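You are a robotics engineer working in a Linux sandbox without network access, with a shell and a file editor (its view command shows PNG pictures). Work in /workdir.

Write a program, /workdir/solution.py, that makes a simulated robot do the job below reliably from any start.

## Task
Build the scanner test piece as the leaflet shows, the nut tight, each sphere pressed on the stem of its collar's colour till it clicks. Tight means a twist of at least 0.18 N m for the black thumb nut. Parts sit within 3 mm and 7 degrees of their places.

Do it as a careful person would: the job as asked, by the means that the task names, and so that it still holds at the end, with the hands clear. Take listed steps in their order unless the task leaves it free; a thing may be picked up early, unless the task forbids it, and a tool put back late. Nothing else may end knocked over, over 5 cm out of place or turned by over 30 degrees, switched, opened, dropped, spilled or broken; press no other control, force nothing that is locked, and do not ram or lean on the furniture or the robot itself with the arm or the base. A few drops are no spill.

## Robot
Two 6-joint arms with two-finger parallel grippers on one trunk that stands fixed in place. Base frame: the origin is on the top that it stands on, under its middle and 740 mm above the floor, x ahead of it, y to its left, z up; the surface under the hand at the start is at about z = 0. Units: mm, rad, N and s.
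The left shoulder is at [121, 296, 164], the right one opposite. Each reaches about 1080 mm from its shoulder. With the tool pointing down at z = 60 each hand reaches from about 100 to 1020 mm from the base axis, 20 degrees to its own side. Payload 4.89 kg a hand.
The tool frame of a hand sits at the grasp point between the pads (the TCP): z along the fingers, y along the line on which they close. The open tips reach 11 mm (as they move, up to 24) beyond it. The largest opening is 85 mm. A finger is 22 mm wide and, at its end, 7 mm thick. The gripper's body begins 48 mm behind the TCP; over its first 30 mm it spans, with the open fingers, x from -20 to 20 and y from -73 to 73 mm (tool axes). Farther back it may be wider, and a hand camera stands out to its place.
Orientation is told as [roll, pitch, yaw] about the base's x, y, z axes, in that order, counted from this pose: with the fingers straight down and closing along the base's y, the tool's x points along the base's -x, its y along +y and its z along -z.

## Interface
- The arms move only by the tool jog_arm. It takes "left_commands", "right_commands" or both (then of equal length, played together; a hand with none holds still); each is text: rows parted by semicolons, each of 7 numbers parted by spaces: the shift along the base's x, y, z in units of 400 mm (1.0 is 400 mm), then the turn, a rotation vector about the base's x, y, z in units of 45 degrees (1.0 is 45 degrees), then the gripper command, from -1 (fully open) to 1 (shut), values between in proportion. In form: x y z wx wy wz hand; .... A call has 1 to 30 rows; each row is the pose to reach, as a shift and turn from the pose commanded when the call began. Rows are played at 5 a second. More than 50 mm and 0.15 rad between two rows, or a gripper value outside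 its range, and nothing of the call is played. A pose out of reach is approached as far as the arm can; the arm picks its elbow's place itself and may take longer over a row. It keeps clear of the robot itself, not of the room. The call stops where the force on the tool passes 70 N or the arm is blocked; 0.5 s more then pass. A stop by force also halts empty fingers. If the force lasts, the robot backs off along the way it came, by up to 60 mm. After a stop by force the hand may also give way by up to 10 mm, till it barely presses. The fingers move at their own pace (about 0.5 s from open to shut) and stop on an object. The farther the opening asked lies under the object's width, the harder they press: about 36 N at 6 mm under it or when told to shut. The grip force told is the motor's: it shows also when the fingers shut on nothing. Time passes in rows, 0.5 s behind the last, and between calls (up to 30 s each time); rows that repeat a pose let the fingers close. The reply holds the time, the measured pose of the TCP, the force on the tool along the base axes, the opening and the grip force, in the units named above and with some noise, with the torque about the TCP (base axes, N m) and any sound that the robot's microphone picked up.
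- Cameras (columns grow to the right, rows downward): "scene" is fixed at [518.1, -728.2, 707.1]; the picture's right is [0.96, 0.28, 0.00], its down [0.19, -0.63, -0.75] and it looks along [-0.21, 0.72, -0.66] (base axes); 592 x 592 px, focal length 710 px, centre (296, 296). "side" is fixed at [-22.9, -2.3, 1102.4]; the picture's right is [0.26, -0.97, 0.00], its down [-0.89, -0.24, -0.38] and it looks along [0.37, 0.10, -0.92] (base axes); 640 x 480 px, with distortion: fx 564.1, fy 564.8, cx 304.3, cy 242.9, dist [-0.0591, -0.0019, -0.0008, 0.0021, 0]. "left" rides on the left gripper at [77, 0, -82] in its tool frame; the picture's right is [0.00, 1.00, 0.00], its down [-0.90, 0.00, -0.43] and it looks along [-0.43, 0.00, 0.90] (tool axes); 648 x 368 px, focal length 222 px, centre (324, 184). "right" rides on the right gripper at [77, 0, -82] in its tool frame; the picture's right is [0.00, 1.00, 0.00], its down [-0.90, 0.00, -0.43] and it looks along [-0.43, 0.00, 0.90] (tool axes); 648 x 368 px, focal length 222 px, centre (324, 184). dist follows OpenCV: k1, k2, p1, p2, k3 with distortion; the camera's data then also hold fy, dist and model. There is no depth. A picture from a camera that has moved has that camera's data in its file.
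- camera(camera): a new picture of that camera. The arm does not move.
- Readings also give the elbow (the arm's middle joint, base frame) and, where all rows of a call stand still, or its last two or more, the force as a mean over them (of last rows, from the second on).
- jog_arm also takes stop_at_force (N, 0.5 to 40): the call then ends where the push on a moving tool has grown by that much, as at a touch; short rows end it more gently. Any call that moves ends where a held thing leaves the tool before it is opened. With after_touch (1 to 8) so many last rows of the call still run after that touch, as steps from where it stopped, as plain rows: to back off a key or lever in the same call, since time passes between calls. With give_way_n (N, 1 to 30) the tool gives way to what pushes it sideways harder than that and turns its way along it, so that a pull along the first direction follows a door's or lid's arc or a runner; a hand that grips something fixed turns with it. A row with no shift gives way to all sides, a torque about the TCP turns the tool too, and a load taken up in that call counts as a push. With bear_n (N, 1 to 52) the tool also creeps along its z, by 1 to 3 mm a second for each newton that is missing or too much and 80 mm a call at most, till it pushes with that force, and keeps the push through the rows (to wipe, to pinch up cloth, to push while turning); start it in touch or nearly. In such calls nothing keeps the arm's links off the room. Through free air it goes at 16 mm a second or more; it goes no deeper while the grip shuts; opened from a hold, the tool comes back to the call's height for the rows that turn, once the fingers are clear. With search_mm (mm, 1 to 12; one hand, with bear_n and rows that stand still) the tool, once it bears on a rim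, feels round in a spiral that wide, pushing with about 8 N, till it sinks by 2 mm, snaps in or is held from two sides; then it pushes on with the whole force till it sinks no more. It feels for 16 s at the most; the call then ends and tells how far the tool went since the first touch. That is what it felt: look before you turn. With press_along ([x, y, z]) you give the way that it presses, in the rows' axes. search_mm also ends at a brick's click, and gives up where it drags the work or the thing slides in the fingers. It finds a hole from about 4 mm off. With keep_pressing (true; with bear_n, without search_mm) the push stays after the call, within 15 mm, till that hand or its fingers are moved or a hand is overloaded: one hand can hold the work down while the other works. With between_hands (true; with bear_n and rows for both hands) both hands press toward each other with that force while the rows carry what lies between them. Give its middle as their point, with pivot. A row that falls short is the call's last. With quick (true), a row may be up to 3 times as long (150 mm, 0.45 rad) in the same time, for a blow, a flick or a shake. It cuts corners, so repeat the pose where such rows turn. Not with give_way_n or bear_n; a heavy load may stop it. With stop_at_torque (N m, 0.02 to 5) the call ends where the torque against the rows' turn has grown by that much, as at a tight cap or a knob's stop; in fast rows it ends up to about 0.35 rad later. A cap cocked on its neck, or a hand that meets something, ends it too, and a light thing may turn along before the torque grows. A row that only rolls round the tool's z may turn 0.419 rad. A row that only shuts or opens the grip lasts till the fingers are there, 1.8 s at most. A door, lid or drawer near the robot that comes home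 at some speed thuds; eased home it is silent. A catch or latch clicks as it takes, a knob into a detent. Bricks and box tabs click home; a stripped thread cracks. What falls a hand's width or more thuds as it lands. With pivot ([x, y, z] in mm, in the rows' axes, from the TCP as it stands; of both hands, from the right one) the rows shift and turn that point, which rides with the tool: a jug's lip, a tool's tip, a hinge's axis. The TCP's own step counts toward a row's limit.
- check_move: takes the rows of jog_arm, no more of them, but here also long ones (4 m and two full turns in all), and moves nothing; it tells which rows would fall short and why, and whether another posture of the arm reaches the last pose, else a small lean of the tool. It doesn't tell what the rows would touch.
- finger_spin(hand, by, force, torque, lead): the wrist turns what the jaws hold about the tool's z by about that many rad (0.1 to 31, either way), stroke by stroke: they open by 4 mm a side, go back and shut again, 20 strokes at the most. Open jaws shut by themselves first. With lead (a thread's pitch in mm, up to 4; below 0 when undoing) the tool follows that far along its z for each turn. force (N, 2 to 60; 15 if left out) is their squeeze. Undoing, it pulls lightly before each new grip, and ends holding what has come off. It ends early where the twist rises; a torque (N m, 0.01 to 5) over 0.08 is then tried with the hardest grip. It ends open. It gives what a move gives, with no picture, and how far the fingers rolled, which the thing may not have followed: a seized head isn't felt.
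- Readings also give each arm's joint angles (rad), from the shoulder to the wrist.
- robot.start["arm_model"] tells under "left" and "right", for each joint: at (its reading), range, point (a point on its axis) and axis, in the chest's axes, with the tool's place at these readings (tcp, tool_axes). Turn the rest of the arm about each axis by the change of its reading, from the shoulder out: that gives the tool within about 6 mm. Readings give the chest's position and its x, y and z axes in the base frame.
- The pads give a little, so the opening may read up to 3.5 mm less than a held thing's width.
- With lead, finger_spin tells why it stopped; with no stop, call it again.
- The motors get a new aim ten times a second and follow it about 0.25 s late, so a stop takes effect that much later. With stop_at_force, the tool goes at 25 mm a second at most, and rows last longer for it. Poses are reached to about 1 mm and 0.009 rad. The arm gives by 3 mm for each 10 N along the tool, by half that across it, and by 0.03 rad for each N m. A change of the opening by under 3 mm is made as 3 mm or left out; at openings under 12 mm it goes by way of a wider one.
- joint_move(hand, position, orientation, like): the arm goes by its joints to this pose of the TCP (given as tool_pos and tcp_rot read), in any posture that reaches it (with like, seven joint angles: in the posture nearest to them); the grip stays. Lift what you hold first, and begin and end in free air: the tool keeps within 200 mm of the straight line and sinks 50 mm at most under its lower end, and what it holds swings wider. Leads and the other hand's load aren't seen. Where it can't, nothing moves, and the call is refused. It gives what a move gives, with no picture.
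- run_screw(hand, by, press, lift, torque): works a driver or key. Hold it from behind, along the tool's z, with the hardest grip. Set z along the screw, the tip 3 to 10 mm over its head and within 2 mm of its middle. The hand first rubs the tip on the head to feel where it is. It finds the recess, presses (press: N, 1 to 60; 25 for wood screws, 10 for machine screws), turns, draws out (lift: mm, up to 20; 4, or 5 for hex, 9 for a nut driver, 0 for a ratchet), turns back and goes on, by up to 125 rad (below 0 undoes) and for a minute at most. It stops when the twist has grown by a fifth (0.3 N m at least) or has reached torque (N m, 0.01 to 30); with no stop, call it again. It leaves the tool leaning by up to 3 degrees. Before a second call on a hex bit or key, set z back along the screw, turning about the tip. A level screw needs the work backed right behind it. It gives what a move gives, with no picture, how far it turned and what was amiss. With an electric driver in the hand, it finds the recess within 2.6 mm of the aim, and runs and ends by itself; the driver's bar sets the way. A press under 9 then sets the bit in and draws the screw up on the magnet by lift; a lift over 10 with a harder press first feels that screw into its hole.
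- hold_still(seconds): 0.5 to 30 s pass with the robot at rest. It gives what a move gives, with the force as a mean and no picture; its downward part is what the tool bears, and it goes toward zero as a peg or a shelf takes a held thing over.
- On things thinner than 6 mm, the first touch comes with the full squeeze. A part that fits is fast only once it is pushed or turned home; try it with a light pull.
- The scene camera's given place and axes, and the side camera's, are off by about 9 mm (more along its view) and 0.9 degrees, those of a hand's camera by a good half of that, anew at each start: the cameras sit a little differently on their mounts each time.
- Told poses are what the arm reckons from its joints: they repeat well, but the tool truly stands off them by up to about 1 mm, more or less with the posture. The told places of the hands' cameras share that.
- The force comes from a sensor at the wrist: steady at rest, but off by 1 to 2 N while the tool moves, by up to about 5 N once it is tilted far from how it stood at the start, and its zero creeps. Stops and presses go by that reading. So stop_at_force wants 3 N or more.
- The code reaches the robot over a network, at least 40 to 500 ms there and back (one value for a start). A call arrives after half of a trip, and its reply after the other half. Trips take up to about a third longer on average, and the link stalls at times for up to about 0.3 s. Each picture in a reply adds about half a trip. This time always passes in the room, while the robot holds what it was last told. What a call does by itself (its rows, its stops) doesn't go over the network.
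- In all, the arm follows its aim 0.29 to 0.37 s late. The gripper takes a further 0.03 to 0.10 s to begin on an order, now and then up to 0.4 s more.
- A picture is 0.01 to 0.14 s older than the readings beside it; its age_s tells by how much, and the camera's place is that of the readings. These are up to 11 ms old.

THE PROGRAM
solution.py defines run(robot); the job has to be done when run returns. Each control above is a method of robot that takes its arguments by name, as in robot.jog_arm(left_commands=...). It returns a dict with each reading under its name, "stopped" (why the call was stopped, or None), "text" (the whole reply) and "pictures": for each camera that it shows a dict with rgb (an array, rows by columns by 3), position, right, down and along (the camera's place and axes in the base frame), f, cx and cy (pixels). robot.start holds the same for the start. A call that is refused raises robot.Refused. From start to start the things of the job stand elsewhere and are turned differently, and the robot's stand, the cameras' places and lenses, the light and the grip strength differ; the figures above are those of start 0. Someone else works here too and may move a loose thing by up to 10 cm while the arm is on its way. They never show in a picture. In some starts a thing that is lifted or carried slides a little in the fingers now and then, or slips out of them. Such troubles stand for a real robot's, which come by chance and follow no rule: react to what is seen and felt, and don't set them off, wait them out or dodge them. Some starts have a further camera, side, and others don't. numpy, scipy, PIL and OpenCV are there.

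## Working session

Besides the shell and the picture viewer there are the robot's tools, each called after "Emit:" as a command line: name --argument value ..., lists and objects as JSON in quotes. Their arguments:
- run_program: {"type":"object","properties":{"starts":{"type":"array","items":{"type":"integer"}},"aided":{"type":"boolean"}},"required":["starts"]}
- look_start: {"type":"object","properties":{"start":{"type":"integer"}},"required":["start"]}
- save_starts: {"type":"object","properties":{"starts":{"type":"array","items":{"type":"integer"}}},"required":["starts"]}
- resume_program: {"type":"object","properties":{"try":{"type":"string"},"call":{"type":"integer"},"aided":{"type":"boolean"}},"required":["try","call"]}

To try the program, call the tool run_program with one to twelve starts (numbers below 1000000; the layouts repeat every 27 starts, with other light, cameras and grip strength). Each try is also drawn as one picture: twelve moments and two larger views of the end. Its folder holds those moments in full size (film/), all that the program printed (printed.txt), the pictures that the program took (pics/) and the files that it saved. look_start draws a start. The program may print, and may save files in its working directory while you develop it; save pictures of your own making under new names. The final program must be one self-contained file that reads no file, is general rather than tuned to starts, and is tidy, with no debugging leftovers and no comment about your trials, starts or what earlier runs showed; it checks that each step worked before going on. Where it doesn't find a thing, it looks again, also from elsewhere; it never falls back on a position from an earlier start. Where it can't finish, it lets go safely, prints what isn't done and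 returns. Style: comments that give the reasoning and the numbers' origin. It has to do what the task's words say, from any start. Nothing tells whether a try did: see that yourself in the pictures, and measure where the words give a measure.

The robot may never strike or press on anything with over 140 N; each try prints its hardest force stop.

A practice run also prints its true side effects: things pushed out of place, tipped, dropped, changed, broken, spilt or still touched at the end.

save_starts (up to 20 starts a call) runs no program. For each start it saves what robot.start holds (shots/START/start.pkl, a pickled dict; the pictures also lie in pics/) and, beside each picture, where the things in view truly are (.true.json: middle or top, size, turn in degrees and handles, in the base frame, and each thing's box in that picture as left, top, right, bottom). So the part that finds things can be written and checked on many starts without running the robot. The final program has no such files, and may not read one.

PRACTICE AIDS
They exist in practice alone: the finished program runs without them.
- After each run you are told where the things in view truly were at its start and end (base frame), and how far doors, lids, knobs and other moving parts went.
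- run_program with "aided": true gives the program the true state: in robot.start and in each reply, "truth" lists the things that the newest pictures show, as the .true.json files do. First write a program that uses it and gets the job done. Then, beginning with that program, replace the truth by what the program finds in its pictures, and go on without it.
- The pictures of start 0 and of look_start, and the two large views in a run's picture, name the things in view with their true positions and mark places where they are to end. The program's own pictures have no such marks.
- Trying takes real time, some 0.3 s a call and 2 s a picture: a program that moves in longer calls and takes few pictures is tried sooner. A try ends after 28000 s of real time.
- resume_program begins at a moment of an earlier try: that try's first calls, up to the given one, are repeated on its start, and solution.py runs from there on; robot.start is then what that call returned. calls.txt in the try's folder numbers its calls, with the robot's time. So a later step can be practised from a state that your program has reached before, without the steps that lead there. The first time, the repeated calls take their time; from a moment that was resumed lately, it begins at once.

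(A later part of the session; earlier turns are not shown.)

View /workdir/v/a.png

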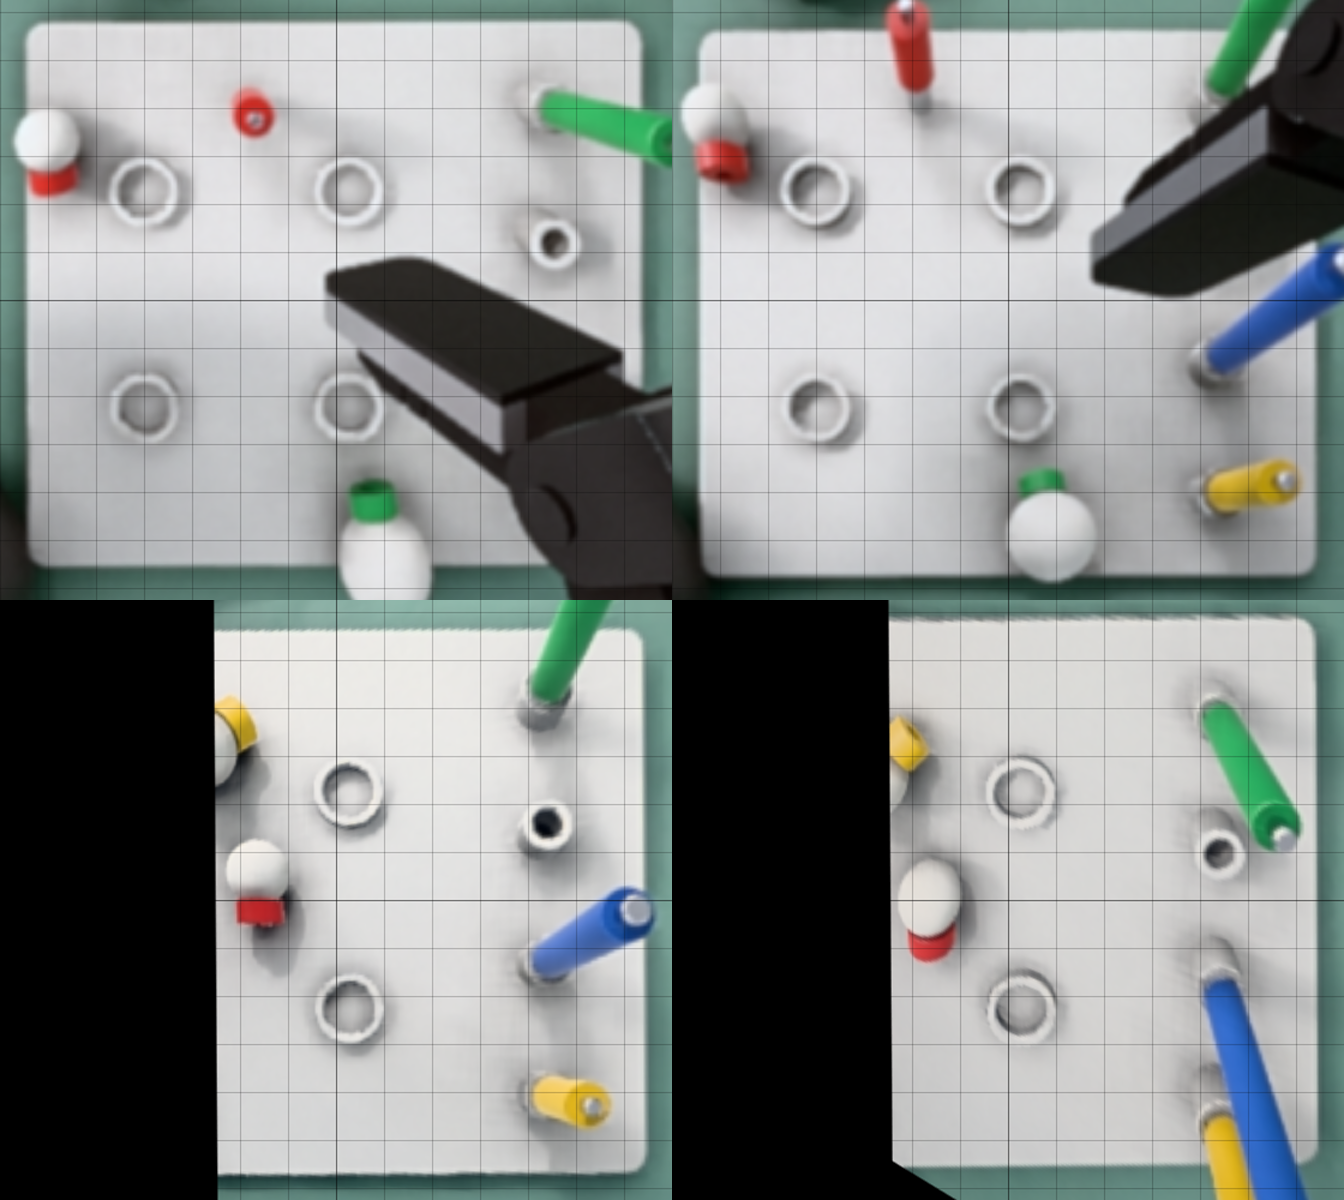

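```bash
cd /workdir; ls; wc -l src/*.py dev/*.py; cat src/10_shapes.py src/15_kit.py
```

```text
dev
ov.py
ov2.py
pics
runs
shots
solution.py
src
start0
v
  249 src/10_shapes.py
   74 src/15_kit.py
  349 src/30_arm.py
  383 src/40_vision.py
   47 dev/ba0.py
   39 dev/base0.py
   20 dev/col.py
   54 dev/exp0.py
   22 dev/fake.py
   38 dev/fitchk.py
   17 dev/fitchk2.py
   32 dev/handov.py
   40 dev/kin0.py
   43 dev/lib.py
   13 dev/log.py
   28 dev/logs.py
   38 dev/meas.py
   17 dev/mont.py
   26 dev/pole.py
   12 dev/room.py
    8 dev/starts.py
   25 dev/survey_exp.py
    8 dev/t1.py
   16 dev/t2.py
   13 dev/t3.py
   14 dev/t4.py
   15 dev/t5.py
    5 dev/t6.py
   12 dev/t7.py
 1657 total
"""Builds the scanner test piece: step plates, thumb nut, cone, stems, spheres.

The hand cameras are calibrated on the white dots of the base, and every part
is found by fitting its known shape to the edges in several pictures. A planner
with a model of both arms and the room then picks a grip that suits the part's
place as well as its seat; a part that lies too awkwardly for that is first
stood upright on a free spot. Each part is measured again in the fingers just
before it is set in, and looked at once more when the hand has let go.

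Units are mm, rad and N. A pose is a 4 x 4 matrix in the robot's base frame.
"""
import itertools

import cv2
import numpy as np
from scipy.optimize import least_squares
from scipy.spatial.transform import Rotation


class Trouble(Exception):
    """A step did not work; whoever catches this may look and try again."""


# ------------------------------------------------------------------- poses

X, Y, Z = np.eye(3)
DOWN = np.diag([-1.0, 1.0, -1.0])   # tool axes at roll, pitch and yaw 0


def turn(vector):
    return Rotation.from_rotvec(np.array(vector, float)).as_matrix()


def turn_vector(matrix):
    return Rotation.from_matrix(matrix).as_rotvec()


def frame(rotation=np.eye(3), place=(0, 0, 0)):
    """One pose, or a stack of them where either argument is a stack."""
    rotation, place = np.asarray(rotation, float), np.asarray(place, float)
    pose = np.zeros(np.broadcast_shapes(rotation.shape[:-2], place.shape[:-1]) + (4, 4))
    pose[..., :3, :3], pose[..., :3, 3], pose[..., 3, 3] = rotation, place, 1
    return pose


def shift(vector):
    return frame(place=vector)


def level(x, y, z=0.0, yaw=0.0):
    return frame(turn(yaw * Z), (x, y, z))


def inverse(pose):
    return np.linalg.inv(pose)


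def apply(pose, points):
    return np.asarray(points, float) @ pose[:3, :3].T + pose[:3, 3]


def length(vectors):
    return np.sqrt(np.einsum('...i,...i', vectors, vectors))


def unit(vectors):
    return vectors / np.maximum(length(vectors), 1e-9)[..., None]


def angle(a, b):
    return np.arccos(np.clip(np.sum(unit(a) * unit(b), -1), -1, 1))


def swing(a, b):
    """The shortest turn that takes direction a to direction b."""
    axis = np.cross(a, b)
    if length(axis) < 1e-6:
        axis = np.cross(a, X if abs(a[0]) < 0.9 else Y)
    return turn(unit(axis) * angle(a, b))


def around(count):
    """So many level unit vectors, evenly spread."""
    a = np.arange(count) * 2 * np.pi / count
    return np.c_[np.cos(a), np.sin(a), 0 * a]


def yaw_of(pose):
    return np.arctan2(pose[1, 0], pose[0, 0])


def tilt_of(pose):
    return angle(pose[..., :3, 2], Z)


def along(a, b, step):
    """Points from a to b, at most one step apart."""
    a, b = np.array(a, float), np.array(b, float)
    return np.linspace(a, b, int(np.ceil(length(np.atleast_1d(b - a)) / step)) + 1)


# ------------------------------------------------------------------ shapes
# A thing is a union of convex pieces. A piece tells the signed distance of
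# points from it, and the edges that it shows to an eye: points, the edge's
# direction there, and whether the point lies on the piece's outline.

class Round:
    """A cylinder or cut cone that stands along z."""

    def __init__(self, radius, low, high, colour=None, top_radius=None, at=(0, 0)):
        self.r0, self.r1 = radius, radius if top_radius is None else top_radius
        self.low, self.high, self.colour = low, high, colour
        self.foot = np.array([*at, 0.0])
        self.middle = self.foot + Z * (low + high) / 2
        self.reach = np.hypot(max(self.r0, self.r1), (high - low) / 2)
        self.slope = (self.r0 - self.r1) / (high - low)

    def distance(self, p):
        out = np.hypot(p[:, 0] - self.foot[0], p[:, 1] - self.foot[1])
        side = (out - self.r0 + self.slope * (np.clip(p[:, 2], self.low, self.high) - self.low))
        side /= np.hypot(1, self.slope)
        end = np.maximum(self.low - p[:, 2], p[:, 2] - self.high)
        return (np.hypot(np.maximum(side, 0), np.maximum(end, 0))
                + np.minimum(np.maximum(side, end), 0))

    def skin(self):
        ring = around(12)
        return np.vstack([self.foot + r * ring + z * Z for r, z in
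                          along((self.r0, self.low), (self.r1, self.high), 9)])

    def edges(self, eye):
        eye = eye - self.foot
        points, ways, outline = [], [], []
        for r, z, sign in ((self.r0, self.low, -1), (self.r1, self.high, 1)):
            ring = around(int(np.clip(2.5 * r, 10, 36)))
            rim = r * ring + z * Z
            side_seen = np.sum((eye - rim) * (ring + self.slope * Z), 1) > 0
            end_seen = sign * (eye[2] - z) > 0
            seen = side_seen | end_seen
            points.append(rim[seen])
            ways.append(np.cross(Z, ring[seen]))
            outline.append((side_seen != end_seen)[seen])
        cosine = (self.r0 - self.slope * (eye[2] - self.low)) / max(length(eye[:2]), 1e-6)
        if abs(cosine) < 1:
            for a in np.arctan2(eye[1], eye[0]) + np.arccos(cosine) * np.array([-1, 1]):
                out = np.array([np.cos(a), np.sin(a), 0])
                line = along(self.r0 * out + self.low * Z, self.r1 * out + self.high * Z, 2.2)
                points.append(line[1:-1])
                ways.append(np.tile(unit(line[-1] - line[0]), (len(line) - 2, 1)))
                outline.append(np.ones(len(line) - 2, bool))
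        return np.vstack(points) + self.foot, np.vstack(ways), np.concatenate(outline)


class Ball:
    def __init__(self, radius, height, colour=None):
        self.reach, self.middle, self.colour = radius, height * Z, colour

    def distance(self, p):
        return length(p - self.middle) - self.reach

    def skin(self):
        corners = np.array([c for c in itertools.product((-1, 0, 1), repeat=3) if any(c)])
        return self.middle + self.reach * unit(corners)

    def edges(self, eye):
        way, sine = unit(eye - self.middle), min(self.reach / length(eye - self.middle), 0.99)
        ring = around(40) @ swing(Z, way).T
        rim = self.middle + self.reach * (sine * way + np.sqrt(1 - sine ** 2) * ring)
        return rim, np.cross(way, ring), np.ones(len(rim), bool)


class Block:
    def __init__(self, half_x, half_y, low, high, colour=None, at=(0, 0)):
        self.half = np.array([half_x, half_y, (high - low) / 2])
        self.middle = np.array([*at, (low + high) / 2])
        self.reach, self.colour = length(self.half), colour

    def distance(self, p):
        out = np.abs(p - self.middle) - self.half
        return length(np.maximum(out, 0)) + np.minimum(out.max(1), 0)

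    def skin(self):
        corners = np.array([c for c in itertools.product((-1, 0, 1), repeat=3) if any(c)])
        return self.middle + corners * self.half

    def edges(self, eye):
        eye = eye - self.middle
        points, ways, outline = [np.zeros((0, 3))], [np.zeros((0, 3))], [np.zeros(0, bool)]
        for (i, j, k), a, b in itertools.product(((0, 1, 2), (1, 2, 0), (2, 0, 1)), (-1, 1), (-1, 1)):
            first, second = a * eye[j] > self.half[j], b * eye[k] > self.half[k]
            if first or second:
                count = int(np.clip(self.half[i] / 1.6, 2, 14))
                line = np.empty((count, 3))
                line[:, i] = self.half[i] * ((2 * np.arange(count) + 1) / count - 1)
                line[:, j], line[:, k] = a * self.half[j], b * self.half[k]
                points.append(line)
                ways.append(np.tile(np.eye(3)[i], (count, 1)))
                outline.append(np.full(count, first != second))
        return np.vstack(points) + self.middle, np.vstack(ways), np.concatenate(outline)


class Hole:
    """The rim of a round or square hole in a face that looks up (+1) or down (-1)."""
    colour, reach = None, -np.inf

    def __init__(self, radius, height, facing=1, square=False):
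        self.middle, self.facing, out = height * Z, facing, around(16)
        self.rim, self.ways = radius * out + self.middle, np.cross(Z, out)
        if square:
            out = np.repeat(around(4), 4, 0)
            self.ways = np.cross(Z, out)
            self.rim = radius * (out + np.tile((-0.66, -0.22, 0.22, 0.66), 4)[:, None] * self.ways) + self.middle

    def skin(self):
        return np.zeros((0, 3))

    def edges(self, eye):
        count = 16 if self.facing * unit(eye - self.middle)[2] > 0.3 else 0
        return self.rim[:count], self.ways[:count], np.ones(count, bool)


class Thing:
    """Pieces at a pose; the pose is None while the thing's place is not known."""

    def __init__(self, name, pieces, pose=None):
        self.name, self.pieces, self.pose = name, pieces, pose
        self.skin = np.vstack([piece.skin() for piece in pieces])
        self.middle = (self.skin.min(0) + self.skin.max(0)) / 2
        self.reach = length(self.skin - self.middle).max() + 1

    @property
    def place(self):
        return apply(self.pose, self.middle)

    def local_distance(self, points, horizon=40.0):
        """Signed distance of points in the thing's own frame, up to the horizon."""
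        result = np.full(len(points), horizon)
        for piece in self.pieces:
            near = np.flatnonzero(length(points - piece.middle) < piece.reach + horizon)
            if len(near):
                result[near] = np.minimum(result[near], piece.distance(points[near]))
        return result

    def distance(self, points, horizon=40.0):
        result = np.full(len(points), horizon)
        near = np.flatnonzero(length(points - self.place) < self.reach + horizon)
        if len(near):
            result[near] = self.local_distance(apply(inverse(self.pose), points[near]), horizon)
        return result


# ----------------------------------------------------------------- the kit
# Sizes were measured in calibrated close-ups and by touch. Each part's frame
# has its origin in the middle of its underside, and z up as it is to be built.

OTHER, TABLE, LIGHT, DARK, RED, ORANGE, YELLOW, GREEN, BLUE, HIDDEN = range(10)

BASE_TOP, BOARD_TOP = 23.0, 8.0
DOTS = np.c_[[(-112, 4), (-70, -48), (-66, 62), (-20, 57), (10, 20), (22, 65), (66, 55), (70, -50),
              (108, -6)], np.full(9, BASE_TOP + 0.3)]
POST, PIN = (-35.0, 0.0), (48.0, 0.0)
POST_TOP, STUD_TOP, PIN_TOP, SOCKET_TOP = 53.0, 69.0, 34.0, 40.5
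# For each colour: its socket on the base, the stem's length, the sphere's radius.
COLOURS = {'red': (RED, (105, -55), 54, 12.5), 'yellow': (YELLOW, (-105, -55), 72, 15.0),
           'green': (GREEN, (105, 55), 90, 17.5), 'blue': (BLUE, (-105, 55), 108, 20.0)}
STEM_FOOT, STEM_PIN, COLLAR, COLLAR_RADIUS = 18.0, 6.0, 8.0, 9.0
LEAFLET_LEAN = frame(turn(np.radians(30) * Y))


def make_base():
    pieces = [Block(130, 80, 0, BASE_TOP), Block(6, 6, BASE_TOP, POST_TOP, at=POST),
              Round(4, POST_TOP, STUD_TOP, at=POST), Round(6, BASE_TOP, PIN_TOP, at=PIN)]
    return Thing('base', pieces + [Round(10.5, BASE_TOP, SOCKET_TOP, at=at) for _, at, _, _ in COLOURS.values()])


def make_board(with_holders):
    pieces = [Block(130, 115, 0, BOARD_TOP)]
    if with_holders:
        pieces += [Round(9, BOARD_TOP, 24, at=(85, y)) for y in (-81, -27, 27, 81)]
    return Thing('board', pieces)


def make_leaflet(half_width=210):
    """The leaflet and its prop, as a slab that leans back from the middle of its front edge."""
    return Thing('leaflet', [Block(85, half_width, 0, 306, at=(85, 0))])


class Part(Thing):
    """A loose part of the test piece.

    seat: its pose on the base; entry: how far above that it meets what takes it;
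    width and grip_height: where the pads are to hold it.
    """

    def __init__(self, name, kind, pieces, colour, seat, entry, width, grip_height):
        super().__init__(name, pieces)
        self.kind, self.colour, self.seat, self.entry = kind, colour, level(*seat), entry
        self.width, self.grip_point = width, grip_height * Z
        self.built = False


def make_parts():
    """The parts in the leaflet's order; within a step the low ones first, to keep the hand clear."""
    parts = []
    for k, (size, width) in enumerate((('large', 56), ('medium', 44), ('small', 32))):
        z = BASE_TOP + 10 * k
        parts.append(Part(f'{size} step plate', 'plate', [Block(width / 2, width / 2, 0, 10), Hole(7.3, 10, square=True)],
                          DARK, (*POST, z), STUD_TOP - z, width, 6.5))
    parts.append(Part('thumb nut', 'nut', [Round(14, 5, 17, DARK), Round(8, 0, 5), Hole(4.5, 17)],
                      DARK, (*POST, POST_TOP), STUD_TOP - POST_TOP, 28, 11))
    parts.append(Part('cone', 'cone', [Round(20, 0, 9, ORANGE), Round(20, 9, 44, ORANGE, top_radius=5)],
                      ORANGE, (*PIN, BASE_TOP), PIN_TOP - BASE_TOP, 40, 6.5))
    for name, (colour, at, tall, _) in COLOURS.items():
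        pieces = [Round(7.3, STEM_FOOT, tall - STEM_PIN, colour, top_radius=6), Round(5, 0, STEM_FOOT),
                  Round(2.7, tall - STEM_PIN, tall)]
        parts.append(Part(f'{name} stem', 'stem', pieces, colour, (*at, BASE_TOP),
                          SOCKET_TOP - BASE_TOP, 15, tall - 21))
    for name, (colour, at, tall, radius) in COLOURS.items():
        neck = COLLAR + radius - np.sqrt(radius ** 2 - COLLAR_RADIUS ** 2)
        pieces = [Ball(radius, COLLAR + radius, LIGHT), Round(COLLAR_RADIUS, 0, neck, colour)]
        parts.append(Part(f'{name} sphere', 'sphere', pieces, colour, (*at, BASE_TOP + tall - STEM_PIN),
                          STEM_PIN, 2 * radius, COLLAR + radius))
    return parts
```

```bash
cd /workdir; cat src/30_arm.py
```

```text
# ---------------------------------------------------------------- the arms
# Both arms are mirror images of one 6-joint arm; lengths are those of
# robot.start["arm_model"]. Joint vectors are stacked, one row for each posture.

UPPER_ARM, FOREARM, WRIST, HAND = 425.0, 392.0, 100.0, 242.0
SHOULDER_OUT, ELBOW_OUT, WRIST_OUT = 138.0, 7.0, 134.0   # sideways from the arm's base axis
ARM_FOOT = np.array([60.0, -420.0, 164.0])
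MIRROR = {'right': np.array([1.0, 1.0, 1.0]), 'left': np.array([1.0, -1.0, 1.0])}
# The joints' ranges, narrowed to stay off the stretched elbow and the flat wrist.
JOINT_LOW = np.array([-2.9, -1.6, 0.3, -1.1, 0.35, -3.0])
JOINT_HIGH = np.array([2.9, 1.9, 2.83, 4.7, 2.79, 3.0])
JOINT_WEIGHT = np.array([1.0, 1.0, 0.8, 0.6, 0.6, 0.3])   # how much each one sweeps
# The robot refuses poses that come this near its own body, or the other arm.
OWN_MARGIN, OTHER_MARGIN = 38.0, 18.0
# The trunk as rods (ends, radius): its foot, bracket and leaning mast.
TRUNK = [((0, 0, 0), (0, 0, 40), 56), ((-95, 0, 98), (45, 0, 98), 30),
         ((0, 0, 100), (-215, 0, 850), 22)]
PAD_WIDTH, PAD_THICKNESS, PAD_LENGTH = 22.0, 7.0, 38.0


def tip_reach(gap):
    """How far the fingertips stand beyond the TCP; felt on the table top."""
    return np.interp(gap, [0, 15, 32, 44, 56, 70, 85], [24, 24.4, 23.4, 22.1, 19.8, 16.4, 11.2])


def pad_corners(gap):
    tip = tip_reach(gap)
    return [np.array(list(itertools.product((-PAD_WIDTH / 2, PAD_WIDTH / 2),
                                            (side * gap / 2, side * (gap / 2 + PAD_THICKNESS)),
                                            (tip, tip - PAD_LENGTH)))) for side in (-1, 1)]


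def hand_balls(gap):
    """The hand as balls (x, y, z, radius) in the tool frame; all but the pads have some play."""
    h, tip = gap / 2, tip_reach(gap)
    bars = [  # ends as (y, z), radius, half the width along x
        ((h + 3.5, tip - 3.5), (h + 3.5, tip - 35), 3.5, 11),
        ((h + 9, tip - 11), (h + 10, tip - 33), 5.5, 10),
        ((h + 10, tip - 44), (h + 26, tip - 52), 9.5, 17),
        ((h + 28, tip - 60), (57 + 0.1 * h, -67 - 0.55 * h), 10.5, 16),
        ((h + 9, tip - 50), (14, -72), 9.5, 21)]
    balls = []
    for a, b, radius, half in bars:
        for (y, z), side in itertools.product(along(a, b, 1.5 * radius), (-1, 1)):
            balls += [(x, side * y, z, radius) for x in along(radius - half, half - radius, 1.5 * radius)]
    for side in (-1, 1):
        balls += [(x, side * y, tip, 0) for x in (-11, -4, 4, 11) for y in (h, h + PAD_THICKNESS)]
        balls += [(x, side * (h + 3.5), z, 0) for x in (-11.5, 11.5) for z in tip - np.array([0, 7])]
        balls += [(0, side * 8, -70, 25), (0, side * 24, -88, 26), (-40, side * 9, -93, 18),
                  (-40, side * 9, -110, 18)]
    balls += [(0, 0, z, 44) for z in (-118, -145, -172, -200)]
    balls += [(80, 0, -95, 24), (52, 0, -110, 14)]   # the camera and its stalk
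    return np.array(balls, float)


def links(hand, joints):
    """The tool's poses, and the arm's links as rods (one end, other end, radius)."""
    q = np.atleast_2d(joints)
    cos, sin = np.cos(q[:, 0]), np.sin(q[:, 0])
    out, side = np.c_[cos, sin, 0 * cos], np.c_[-sin, cos, 0 * cos]

    def leaning(by):
        return np.sin(by)[:, None] * out + np.cos(by)[:, None] * Z

    upper, fore = leaning(q[:, 1]), leaning(q[:, 1] + q[:, 2])
    wrist = leaning(q[:, 1] + q[:, 2] - q[:, 3] + np.pi / 2)
    foot = ARM_FOOT + 0 * out
    shoulder = foot + SHOULDER_OUT * side
    elbow = foot + ELBOW_OUT * side + UPPER_ARM * upper
    first = elbow + FOREARM * fore
    second = first + (WRIST_OUT - ELBOW_OUT) * side
    centre = second + WRIST * wrist
    z = np.cos(q[:, 4:5]) * side + np.sin(q[:, 4:5]) * np.cross(side, wrist)
    x = -np.cos(q[:, 5:6]) * wrist - np.sin(q[:, 5:6]) * np.cross(z, wrist)
    m = MIRROR[hand]
    tool = frame(np.stack([x * m, np.cross(z * m, x * m), z * m], 2), (centre + HAND * z) * m)
    rods = [(foot - 150 * Z, foot + 20 * Z, 62), (shoulder - 100 * side, shoulder + 20 * side, 60),
            (shoulder, shoulder + 400 * upper, 50), (elbow + 20 * side, elbow + 140 * side, 55),
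            (elbow, first, 38), (first - 20 * side, first + 120 * side, 40),
            (second - 10 * wrist, centre + 10 * wrist, 40), (centre - 20 * z, centre + 20 * z, 40)]
    return tool, [(a * m, b * m, r) for a, b, r in rods]


def joints_for(hand, poses):
    """Postures for tool poses, elbow up; rows of NaN where there is none."""
    poses, m = np.reshape(poses, (-1, 4, 4)), MIRROR[hand]
    x, z = poses[:, :3, 0] * m, poses[:, :3, 2] * m
    centre = poses[:, :3, 3] * m - HAND * z - ARM_FOOT
    with np.errstate(invalid='ignore', divide='ignore'):
        radius = length(centre[:, :2])
        q1 = np.arctan2(centre[:, 1], centre[:, 0]) - np.arcsin(WRIST_OUT / radius)
        out, side = np.c_[np.cos(q1), np.sin(q1), 0 * q1], np.c_[-np.sin(q1), np.cos(q1), 0 * q1]
        q5 = np.arccos(np.sum(z * side, 1))
        wrist = np.cross(z, side) / np.sin(q5)[:, None]
        ahead, up = np.sum((centre - WRIST * wrist) * out, 1), (centre - WRIST * wrist)[:, 2]
        q3 = np.arccos((ahead ** 2 + up ** 2 - UPPER_ARM ** 2 - FOREARM ** 2) / (2 * UPPER_ARM * FOREARM))
        q2 = np.arctan2(ahead, up) - np.arctan2(FOREARM * np.sin(q3), UPPER_ARM + FOREARM * np.cos(q3))
        q4 = q2 + q3 + np.pi / 2 - np.arctan2(np.sum(wrist * out, 1), wrist[:, 2])
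        q4 = (q4 - JOINT_LOW[3]) % (2 * np.pi) + JOINT_LOW[3]
        q6 = np.arctan2(-np.sum(x * np.cross(z, wrist), 1), -np.sum(x * wrist, 1))
        q = np.c_[q1, q2, q3, q4, q5, q6]
        # Close to the base axis the first joint would have to whirl.
        q[~(np.all((q > JOINT_LOW) & (q < JOINT_HIGH), 1) & (radius > WRIST_OUT + 25))] = np.nan
    return q


def rod_distance(points, a, b, radius):
    """Points (postures, points, 3) from a rod that is fixed or has one place for each posture."""
    a, way = np.reshape(a, (-1, 1, 3)), np.reshape(np.subtract(b, a), (-1, 1, 3))
    offset = points - a
    share = np.clip(np.sum(offset * way, 2) / np.sum(way * way, 2), 0, 1)
    return length(offset - share[..., None] * way) - radius


def rod_balls(rods):
    """Rods as rows of balls: centres (postures, balls, 3) and radii."""
    centres, radii = [], []
    for a, b, radius in rods:
        a, b = np.atleast_2d(a), np.atleast_2d(b)
        count = int(length(b[0] - a[0]) / (0.7 * radius)) + 2
        centres.append(np.linspace(a, b, count, axis=1))
        radii += [radius] * count
    return np.concatenate(centres, 1), np.array(radii, float)


class Arm:
    """One arm: its readings, the pose last commanded, and the calls that move it."""

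    def __init__(self, robot, hand):
        self.robot, self.hand = robot, hand
        self.load = None   # (part, the part's pose in the tool frame) while it holds one
        self.mount, self.cast = np.eye(4), np.ones(3)   # its camera: error of the told pose, and tint
        self.read(robot.start)
        self.aim, self.opening = self.tool.copy(), 85.0

    def read(self, reply):
        def value(name):
            return np.array(reply[f'{self.hand}_{name}'], float)

        self.tool = frame(Rotation.from_euler('xyz', value('tcp_rot')).as_matrix() @ DOWN, value('tool_pos'))
        self.joints = value('joint angles')[[0, 1, 3, 4, 5, 6]]
        self.force, self.gap, self.grip = value('contact_force'), value('finger_gap'), value('grip_force')

    def rods(self):
        """The whole arm as it stands, for the other one to avoid."""
        hand = [((0, 0, -200), (0, 0, -90), 44), ((-45, 0, -100), (80, 0, -95), 26),
                ((0, -52, -70), (0, 52, -70), 32), ((0, -48, -10), (0, 48, -10), 32)]
        tool, rods = links(self.hand, self.joints)
        return rods + [(apply(tool[0], a), apply(tool[0], b), r) for a, b, r in hand]

    def play(self, poses, opening=None, **options):
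        """One jog through the poses. Returns the reply."""
        if opening is not None:
            self.opening = float(np.clip(opening, 0, 85))
        rows = [np.r_[(pose[:3, 3] - self.aim[:3, 3]) / 400,
                      turn_vector(pose[:3, :3] @ self.aim[:3, :3].T) / (np.pi / 4),
                      1 - self.opening / 42.5] for pose in poses]
        text = ';'.join(' '.join(f'{value:.5f}' for value in row) for row in rows)
        reply = self.robot.jog_arm(**{f'{self.hand}_commands': text}, **options)
        self.read(reply)
        # Rows count from the commanded pose, which is not told. It is the last
        # row's, unless the call ended early or the robot steered by itself.
        miss = length(self.tool[:3, 3] - poses[-1][:3, 3])
        pressing = length(self.force) > 5
        if reply['stopped'] or 'bear_n' in options or (miss > 2.5 and not pressing):
            self.aim = self.unloaded() if pressing else self.tool.copy()
        elif pressing:
            self.aim = poses[-1].copy()
        else:
            self.aim = blend(poses[-1], self.tool, 0.25)   # readings scatter about the aim
        return reply

    def unloaded(self):
        """Where the tool would be without the push on it: 0.3 mm/N along it, half that across."""
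        axes = self.tool[:3, :3]
        return shift(-axes @ (self.force @ axes * (0.15, 0.15, 0.3))) @ self.tool

    def line(self, pose, step=30.0, rest=0, **options):
        """Straight to the pose, in rows of so many mm, and then still for some rows."""
        count = max(length(pose[:3, 3] - self.aim[:3, 3]) / step,
                    length(turn_vector(pose[:3, :3] @ self.aim[:3, :3].T)) / 0.12)
        count = int(np.clip(np.ceil(count), 1, 30 - rest))
        poses = [blend(self.aim, pose, (k + 1) / count) for k in range(count)]
        return self.play(poses + [pose] * rest, **options)

    def fingers(self, opening):
        return self.play([self.aim] * 4, opening)

    def follow(self, path, opening=None):
        """Along a path of postures, in rows under the limits of 50 mm and 0.15 rad."""
        rows = [self.aim]
        for a, b in zip(path, path[1:]):
            poses = links(self.hand, along(a, b, 0.008))[0]
            for pose, ahead in zip(poses, poses[1:]):
                if (length(ahead[:3, 3] - rows[-1][:3, 3]) > 44
                        or length(turn_vector(ahead[:3, :3] @ rows[-1][:3, :3].T)) > 0.14):
                    rows.append(pose)
            rows += [poses[-1]] * 2   # the arm lags, and would cut the corner
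        rows = rows[1:]
        while rows:
            # 21 rows turn by less than half a turn, which a rotation vector can still tell.
            batch, rows = rows[:21], rows[21:]
            reply = self.play(batch, opening)
            if reply['stopped'] or length(self.tool[:3, 3] - batch[-1][:3, 3]) > 4:
                raise Trouble(f'the {self.hand} arm was held up: {reply["stopped"] or "it fell short"}')


def blend(a, b, share):
    rotation = turn(share * turn_vector(b[:3, :3] @ a[:3, :3].T)) @ a[:3, :3]
    return frame(rotation, a[:3, 3] + share * (b[:3, 3] - a[:3, 3]))


# ---------------------------------------------------------------- the room

CEILING = 700.0        # under the wall shelf, which begins at about 760
LINK_PLAY = 12.0       # the links keep this much more from things than the fingertips
PATH_CLEARANCE = 20.0
HORIZON = 25.0         # greater distances are all the same to the planner


class Room:
    """What is known to stand about, and ways for an arm between it."""

    def __init__(self, arms):
        self.arms, self.things = arms, []
        self.walls = np.array([np.inf, np.inf])   # x of the one ahead, y of the one to the left
        self.random = np.random.default_rng(0)

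    def other(self, arm):
        return self.arms['left' if arm.hand == 'right' else 'right']

    def distance(self, points, skip=(), horizon=HORIZON):
        result = np.minimum(points[:, 2], horizon)
        result = np.minimum(result, np.minimum(CEILING - points[:, 2], (self.walls - points[:, :2]).min(1)))
        for thing in self.things:
            if thing.pose is not None and thing not in skip:
                result = np.minimum(result, thing.distance(points, horizon))
        return result

    def hand_clearance(self, poses, gap, skip=()):
        balls = hand_balls(gap)
        centres = np.einsum('nij,mj->nmi', poses[:, :3, :3], balls[:, :3]) + poses[:, None, :3, 3]
        return self.ball_clearance(centres, balls[:, 3], skip)

    def ball_clearance(self, centres, radii, skip):
        distance = self.distance(centres.reshape(-1, 3), skip, HORIZON + radii.max())
        return np.minimum((distance.reshape(centres.shape[:2]) - radii).min(1), HORIZON)

    def body_slack(self, arm, joints, gap):
        """How much nearer the arm could come to the robot itself before it is refused."""
        tool, rods = links(arm.hand, joints)
        balls = hand_balls(gap)
        balls = np.vstack([balls[balls[:, 3] > 5], balls[balls[:, 3] == 0]])
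        hand = np.einsum('nij,mj->nmi', tool[:, :3, :3], balls[:, :3]) + tool[:, None, :3, 3]
        hand_radii = balls[:, 3] * 0.9   # without the play
        wrist, wrist_radii = rod_balls(rods[5:])
        upper, upper_radii = rod_balls(rods[2:5])
        slack = np.full(len(tool), np.inf)
        for centres, radii, own in ((hand, hand_radii, rods[:3]), (wrist, wrist_radii, rods[:3]),
                                    (upper, upper_radii, [])):
            for others, margin in ((own + TRUNK, OWN_MARGIN), (self.other(arm).rods(), OTHER_MARGIN)):
                for rod in others:
                    slack = np.minimum(slack, (rod_distance(centres, *rod) - radii).min(1) - margin)
        return np.minimum(slack, (rod_distance(hand, *rods[4]) - hand_radii).min(1) - 15)

    def clearance(self, arm, joints, gap, skip=(), load=None, slack=0.0):
        """For each posture, the least distance to the room; -inf where the robot is in its own way."""
        joints = np.atleast_2d(joints)
        result = np.full(len(joints), -np.inf)
        good = np.flatnonzero(~np.isnan(joints[:, 0]))
        if len(good):
            good = good[self.body_slack(arm, joints[good], gap) > slack]
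        if len(good):
            tool, rods = links(arm.hand, joints[good])
            centres, radii = rod_balls(rods[2:])
            if load:
                skip = (*skip, load[0])
            result[good] = np.minimum(self.hand_clearance(tool, gap, skip),
                                      self.ball_clearance(centres, radii + LINK_PLAY, skip))
            if load:
                skin = apply(load[1], load[0].skin)
                skin = np.einsum('nij,mj->nmi', tool[:, :3, :3], skin) + tool[:, None, :3, 3]
                result[good] = np.minimum(result[good], self.ball_clearance(skin, 0 * skin[0, :, 0], skip))
        return result

    def path(self, arm, goal, gap):
        """Postures from where the arm is to the goal, straight between them in joint space."""
        start = joints_for(arm.hand, arm.aim)[0]
        ends = np.array([arm.joints if np.isnan(start[0]) else start, goal])
        end_poses = links(arm.hand, ends)[0]
        slack = min(self.body_slack(arm, ends, gap).min(), 0) - 1.5
        end_room = np.minimum(self.clearance(arm, ends, gap, load=arm.load, slack=slack), PATH_CLEARANCE)

        def free(a, b):
            q = along(a * JOINT_WEIGHT, b * JOINT_WEIGHT, 0.02) / JOINT_WEIGHT
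            tool = links(arm.hand, q)[0]
            # The ends may lie close to things; the clearance has to grow away from them.
            away = length(tool[:, None, :3, 3] - end_poses[:, :3, 3])
            need = np.minimum((end_room - 0.5 + 0.12 * away).min(1), PATH_CLEARANCE)
            if np.isnan(joints_for(arm.hand, tool[1:])).any():
                return False
            return all(np.all(self.clearance(arm, q[rows], gap, load=arm.load, slack=slack) >= need[rows])
                       for rows in (slice(None, None, 4), slice(None)))

        if free(*ends):
            return list(ends)
        for rise in (40, 90, 150, 220):
            over = joints_for(arm.hand, shift(rise * Z) @ end_poses)
            way = [ends[0], *over[~np.isnan(over[:, 0])], ends[1]]
            if all(free(a, b) for a, b in zip(way, way[1:])):
                return shortened(way, free)
        return shortened(self.explore(ends, free), free)

    def explore(self, ends, free):
        """Grows a tree of postures from each end till the two meet."""
        trees = [[[end]] for end in ends]   # each node is the way from its root
        low = np.maximum(ends.min(0) - 0.8, JOINT_LOW)
        high = np.minimum(ends.max(0) + 0.8, JOINT_HIGH)

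        def nearest(tree, q):
            return min(tree, key=lambda way: length((way[-1] - q) * JOINT_WEIGHT))

        for attempt in range(700):
            grown, waiting = trees[attempt % 2], trees[1 - attempt % 2]
            q = self.random.uniform(low, high)
            way = nearest(grown, q)
            q = way[-1] + (q - way[-1]) * min(1, 0.45 / length((q - way[-1]) * JOINT_WEIGHT))
            if free(way[-1], q):
                grown.append(way + [q])
                rest = nearest(waiting, q)
                if free(q, rest[-1]):
                    return (grown[-1] + rest[::-1])[::-1 if attempt % 2 else 1]
        raise Trouble('no clear way for the arm')

    def go(self, arm, pose, opening=None):
        """Takes the tool to a pose in free air."""
        goal = joints_for(arm.hand, pose)[0]
        if np.isnan(goal[0]):
            raise Trouble('a pose is out of reach')
        gap = max(arm.gap, opening or 0)
        arm.follow(self.path(arm, goal, gap), opening)


def shortened(way, free):
    result, at = [way[0]], 0
    while at < len(way) - 1:
        at = next(k for k in range(len(way) - 1, at, -1) if k == at + 1 or free(way[at], way[k]))
        result.append(way[at])
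    return result
```

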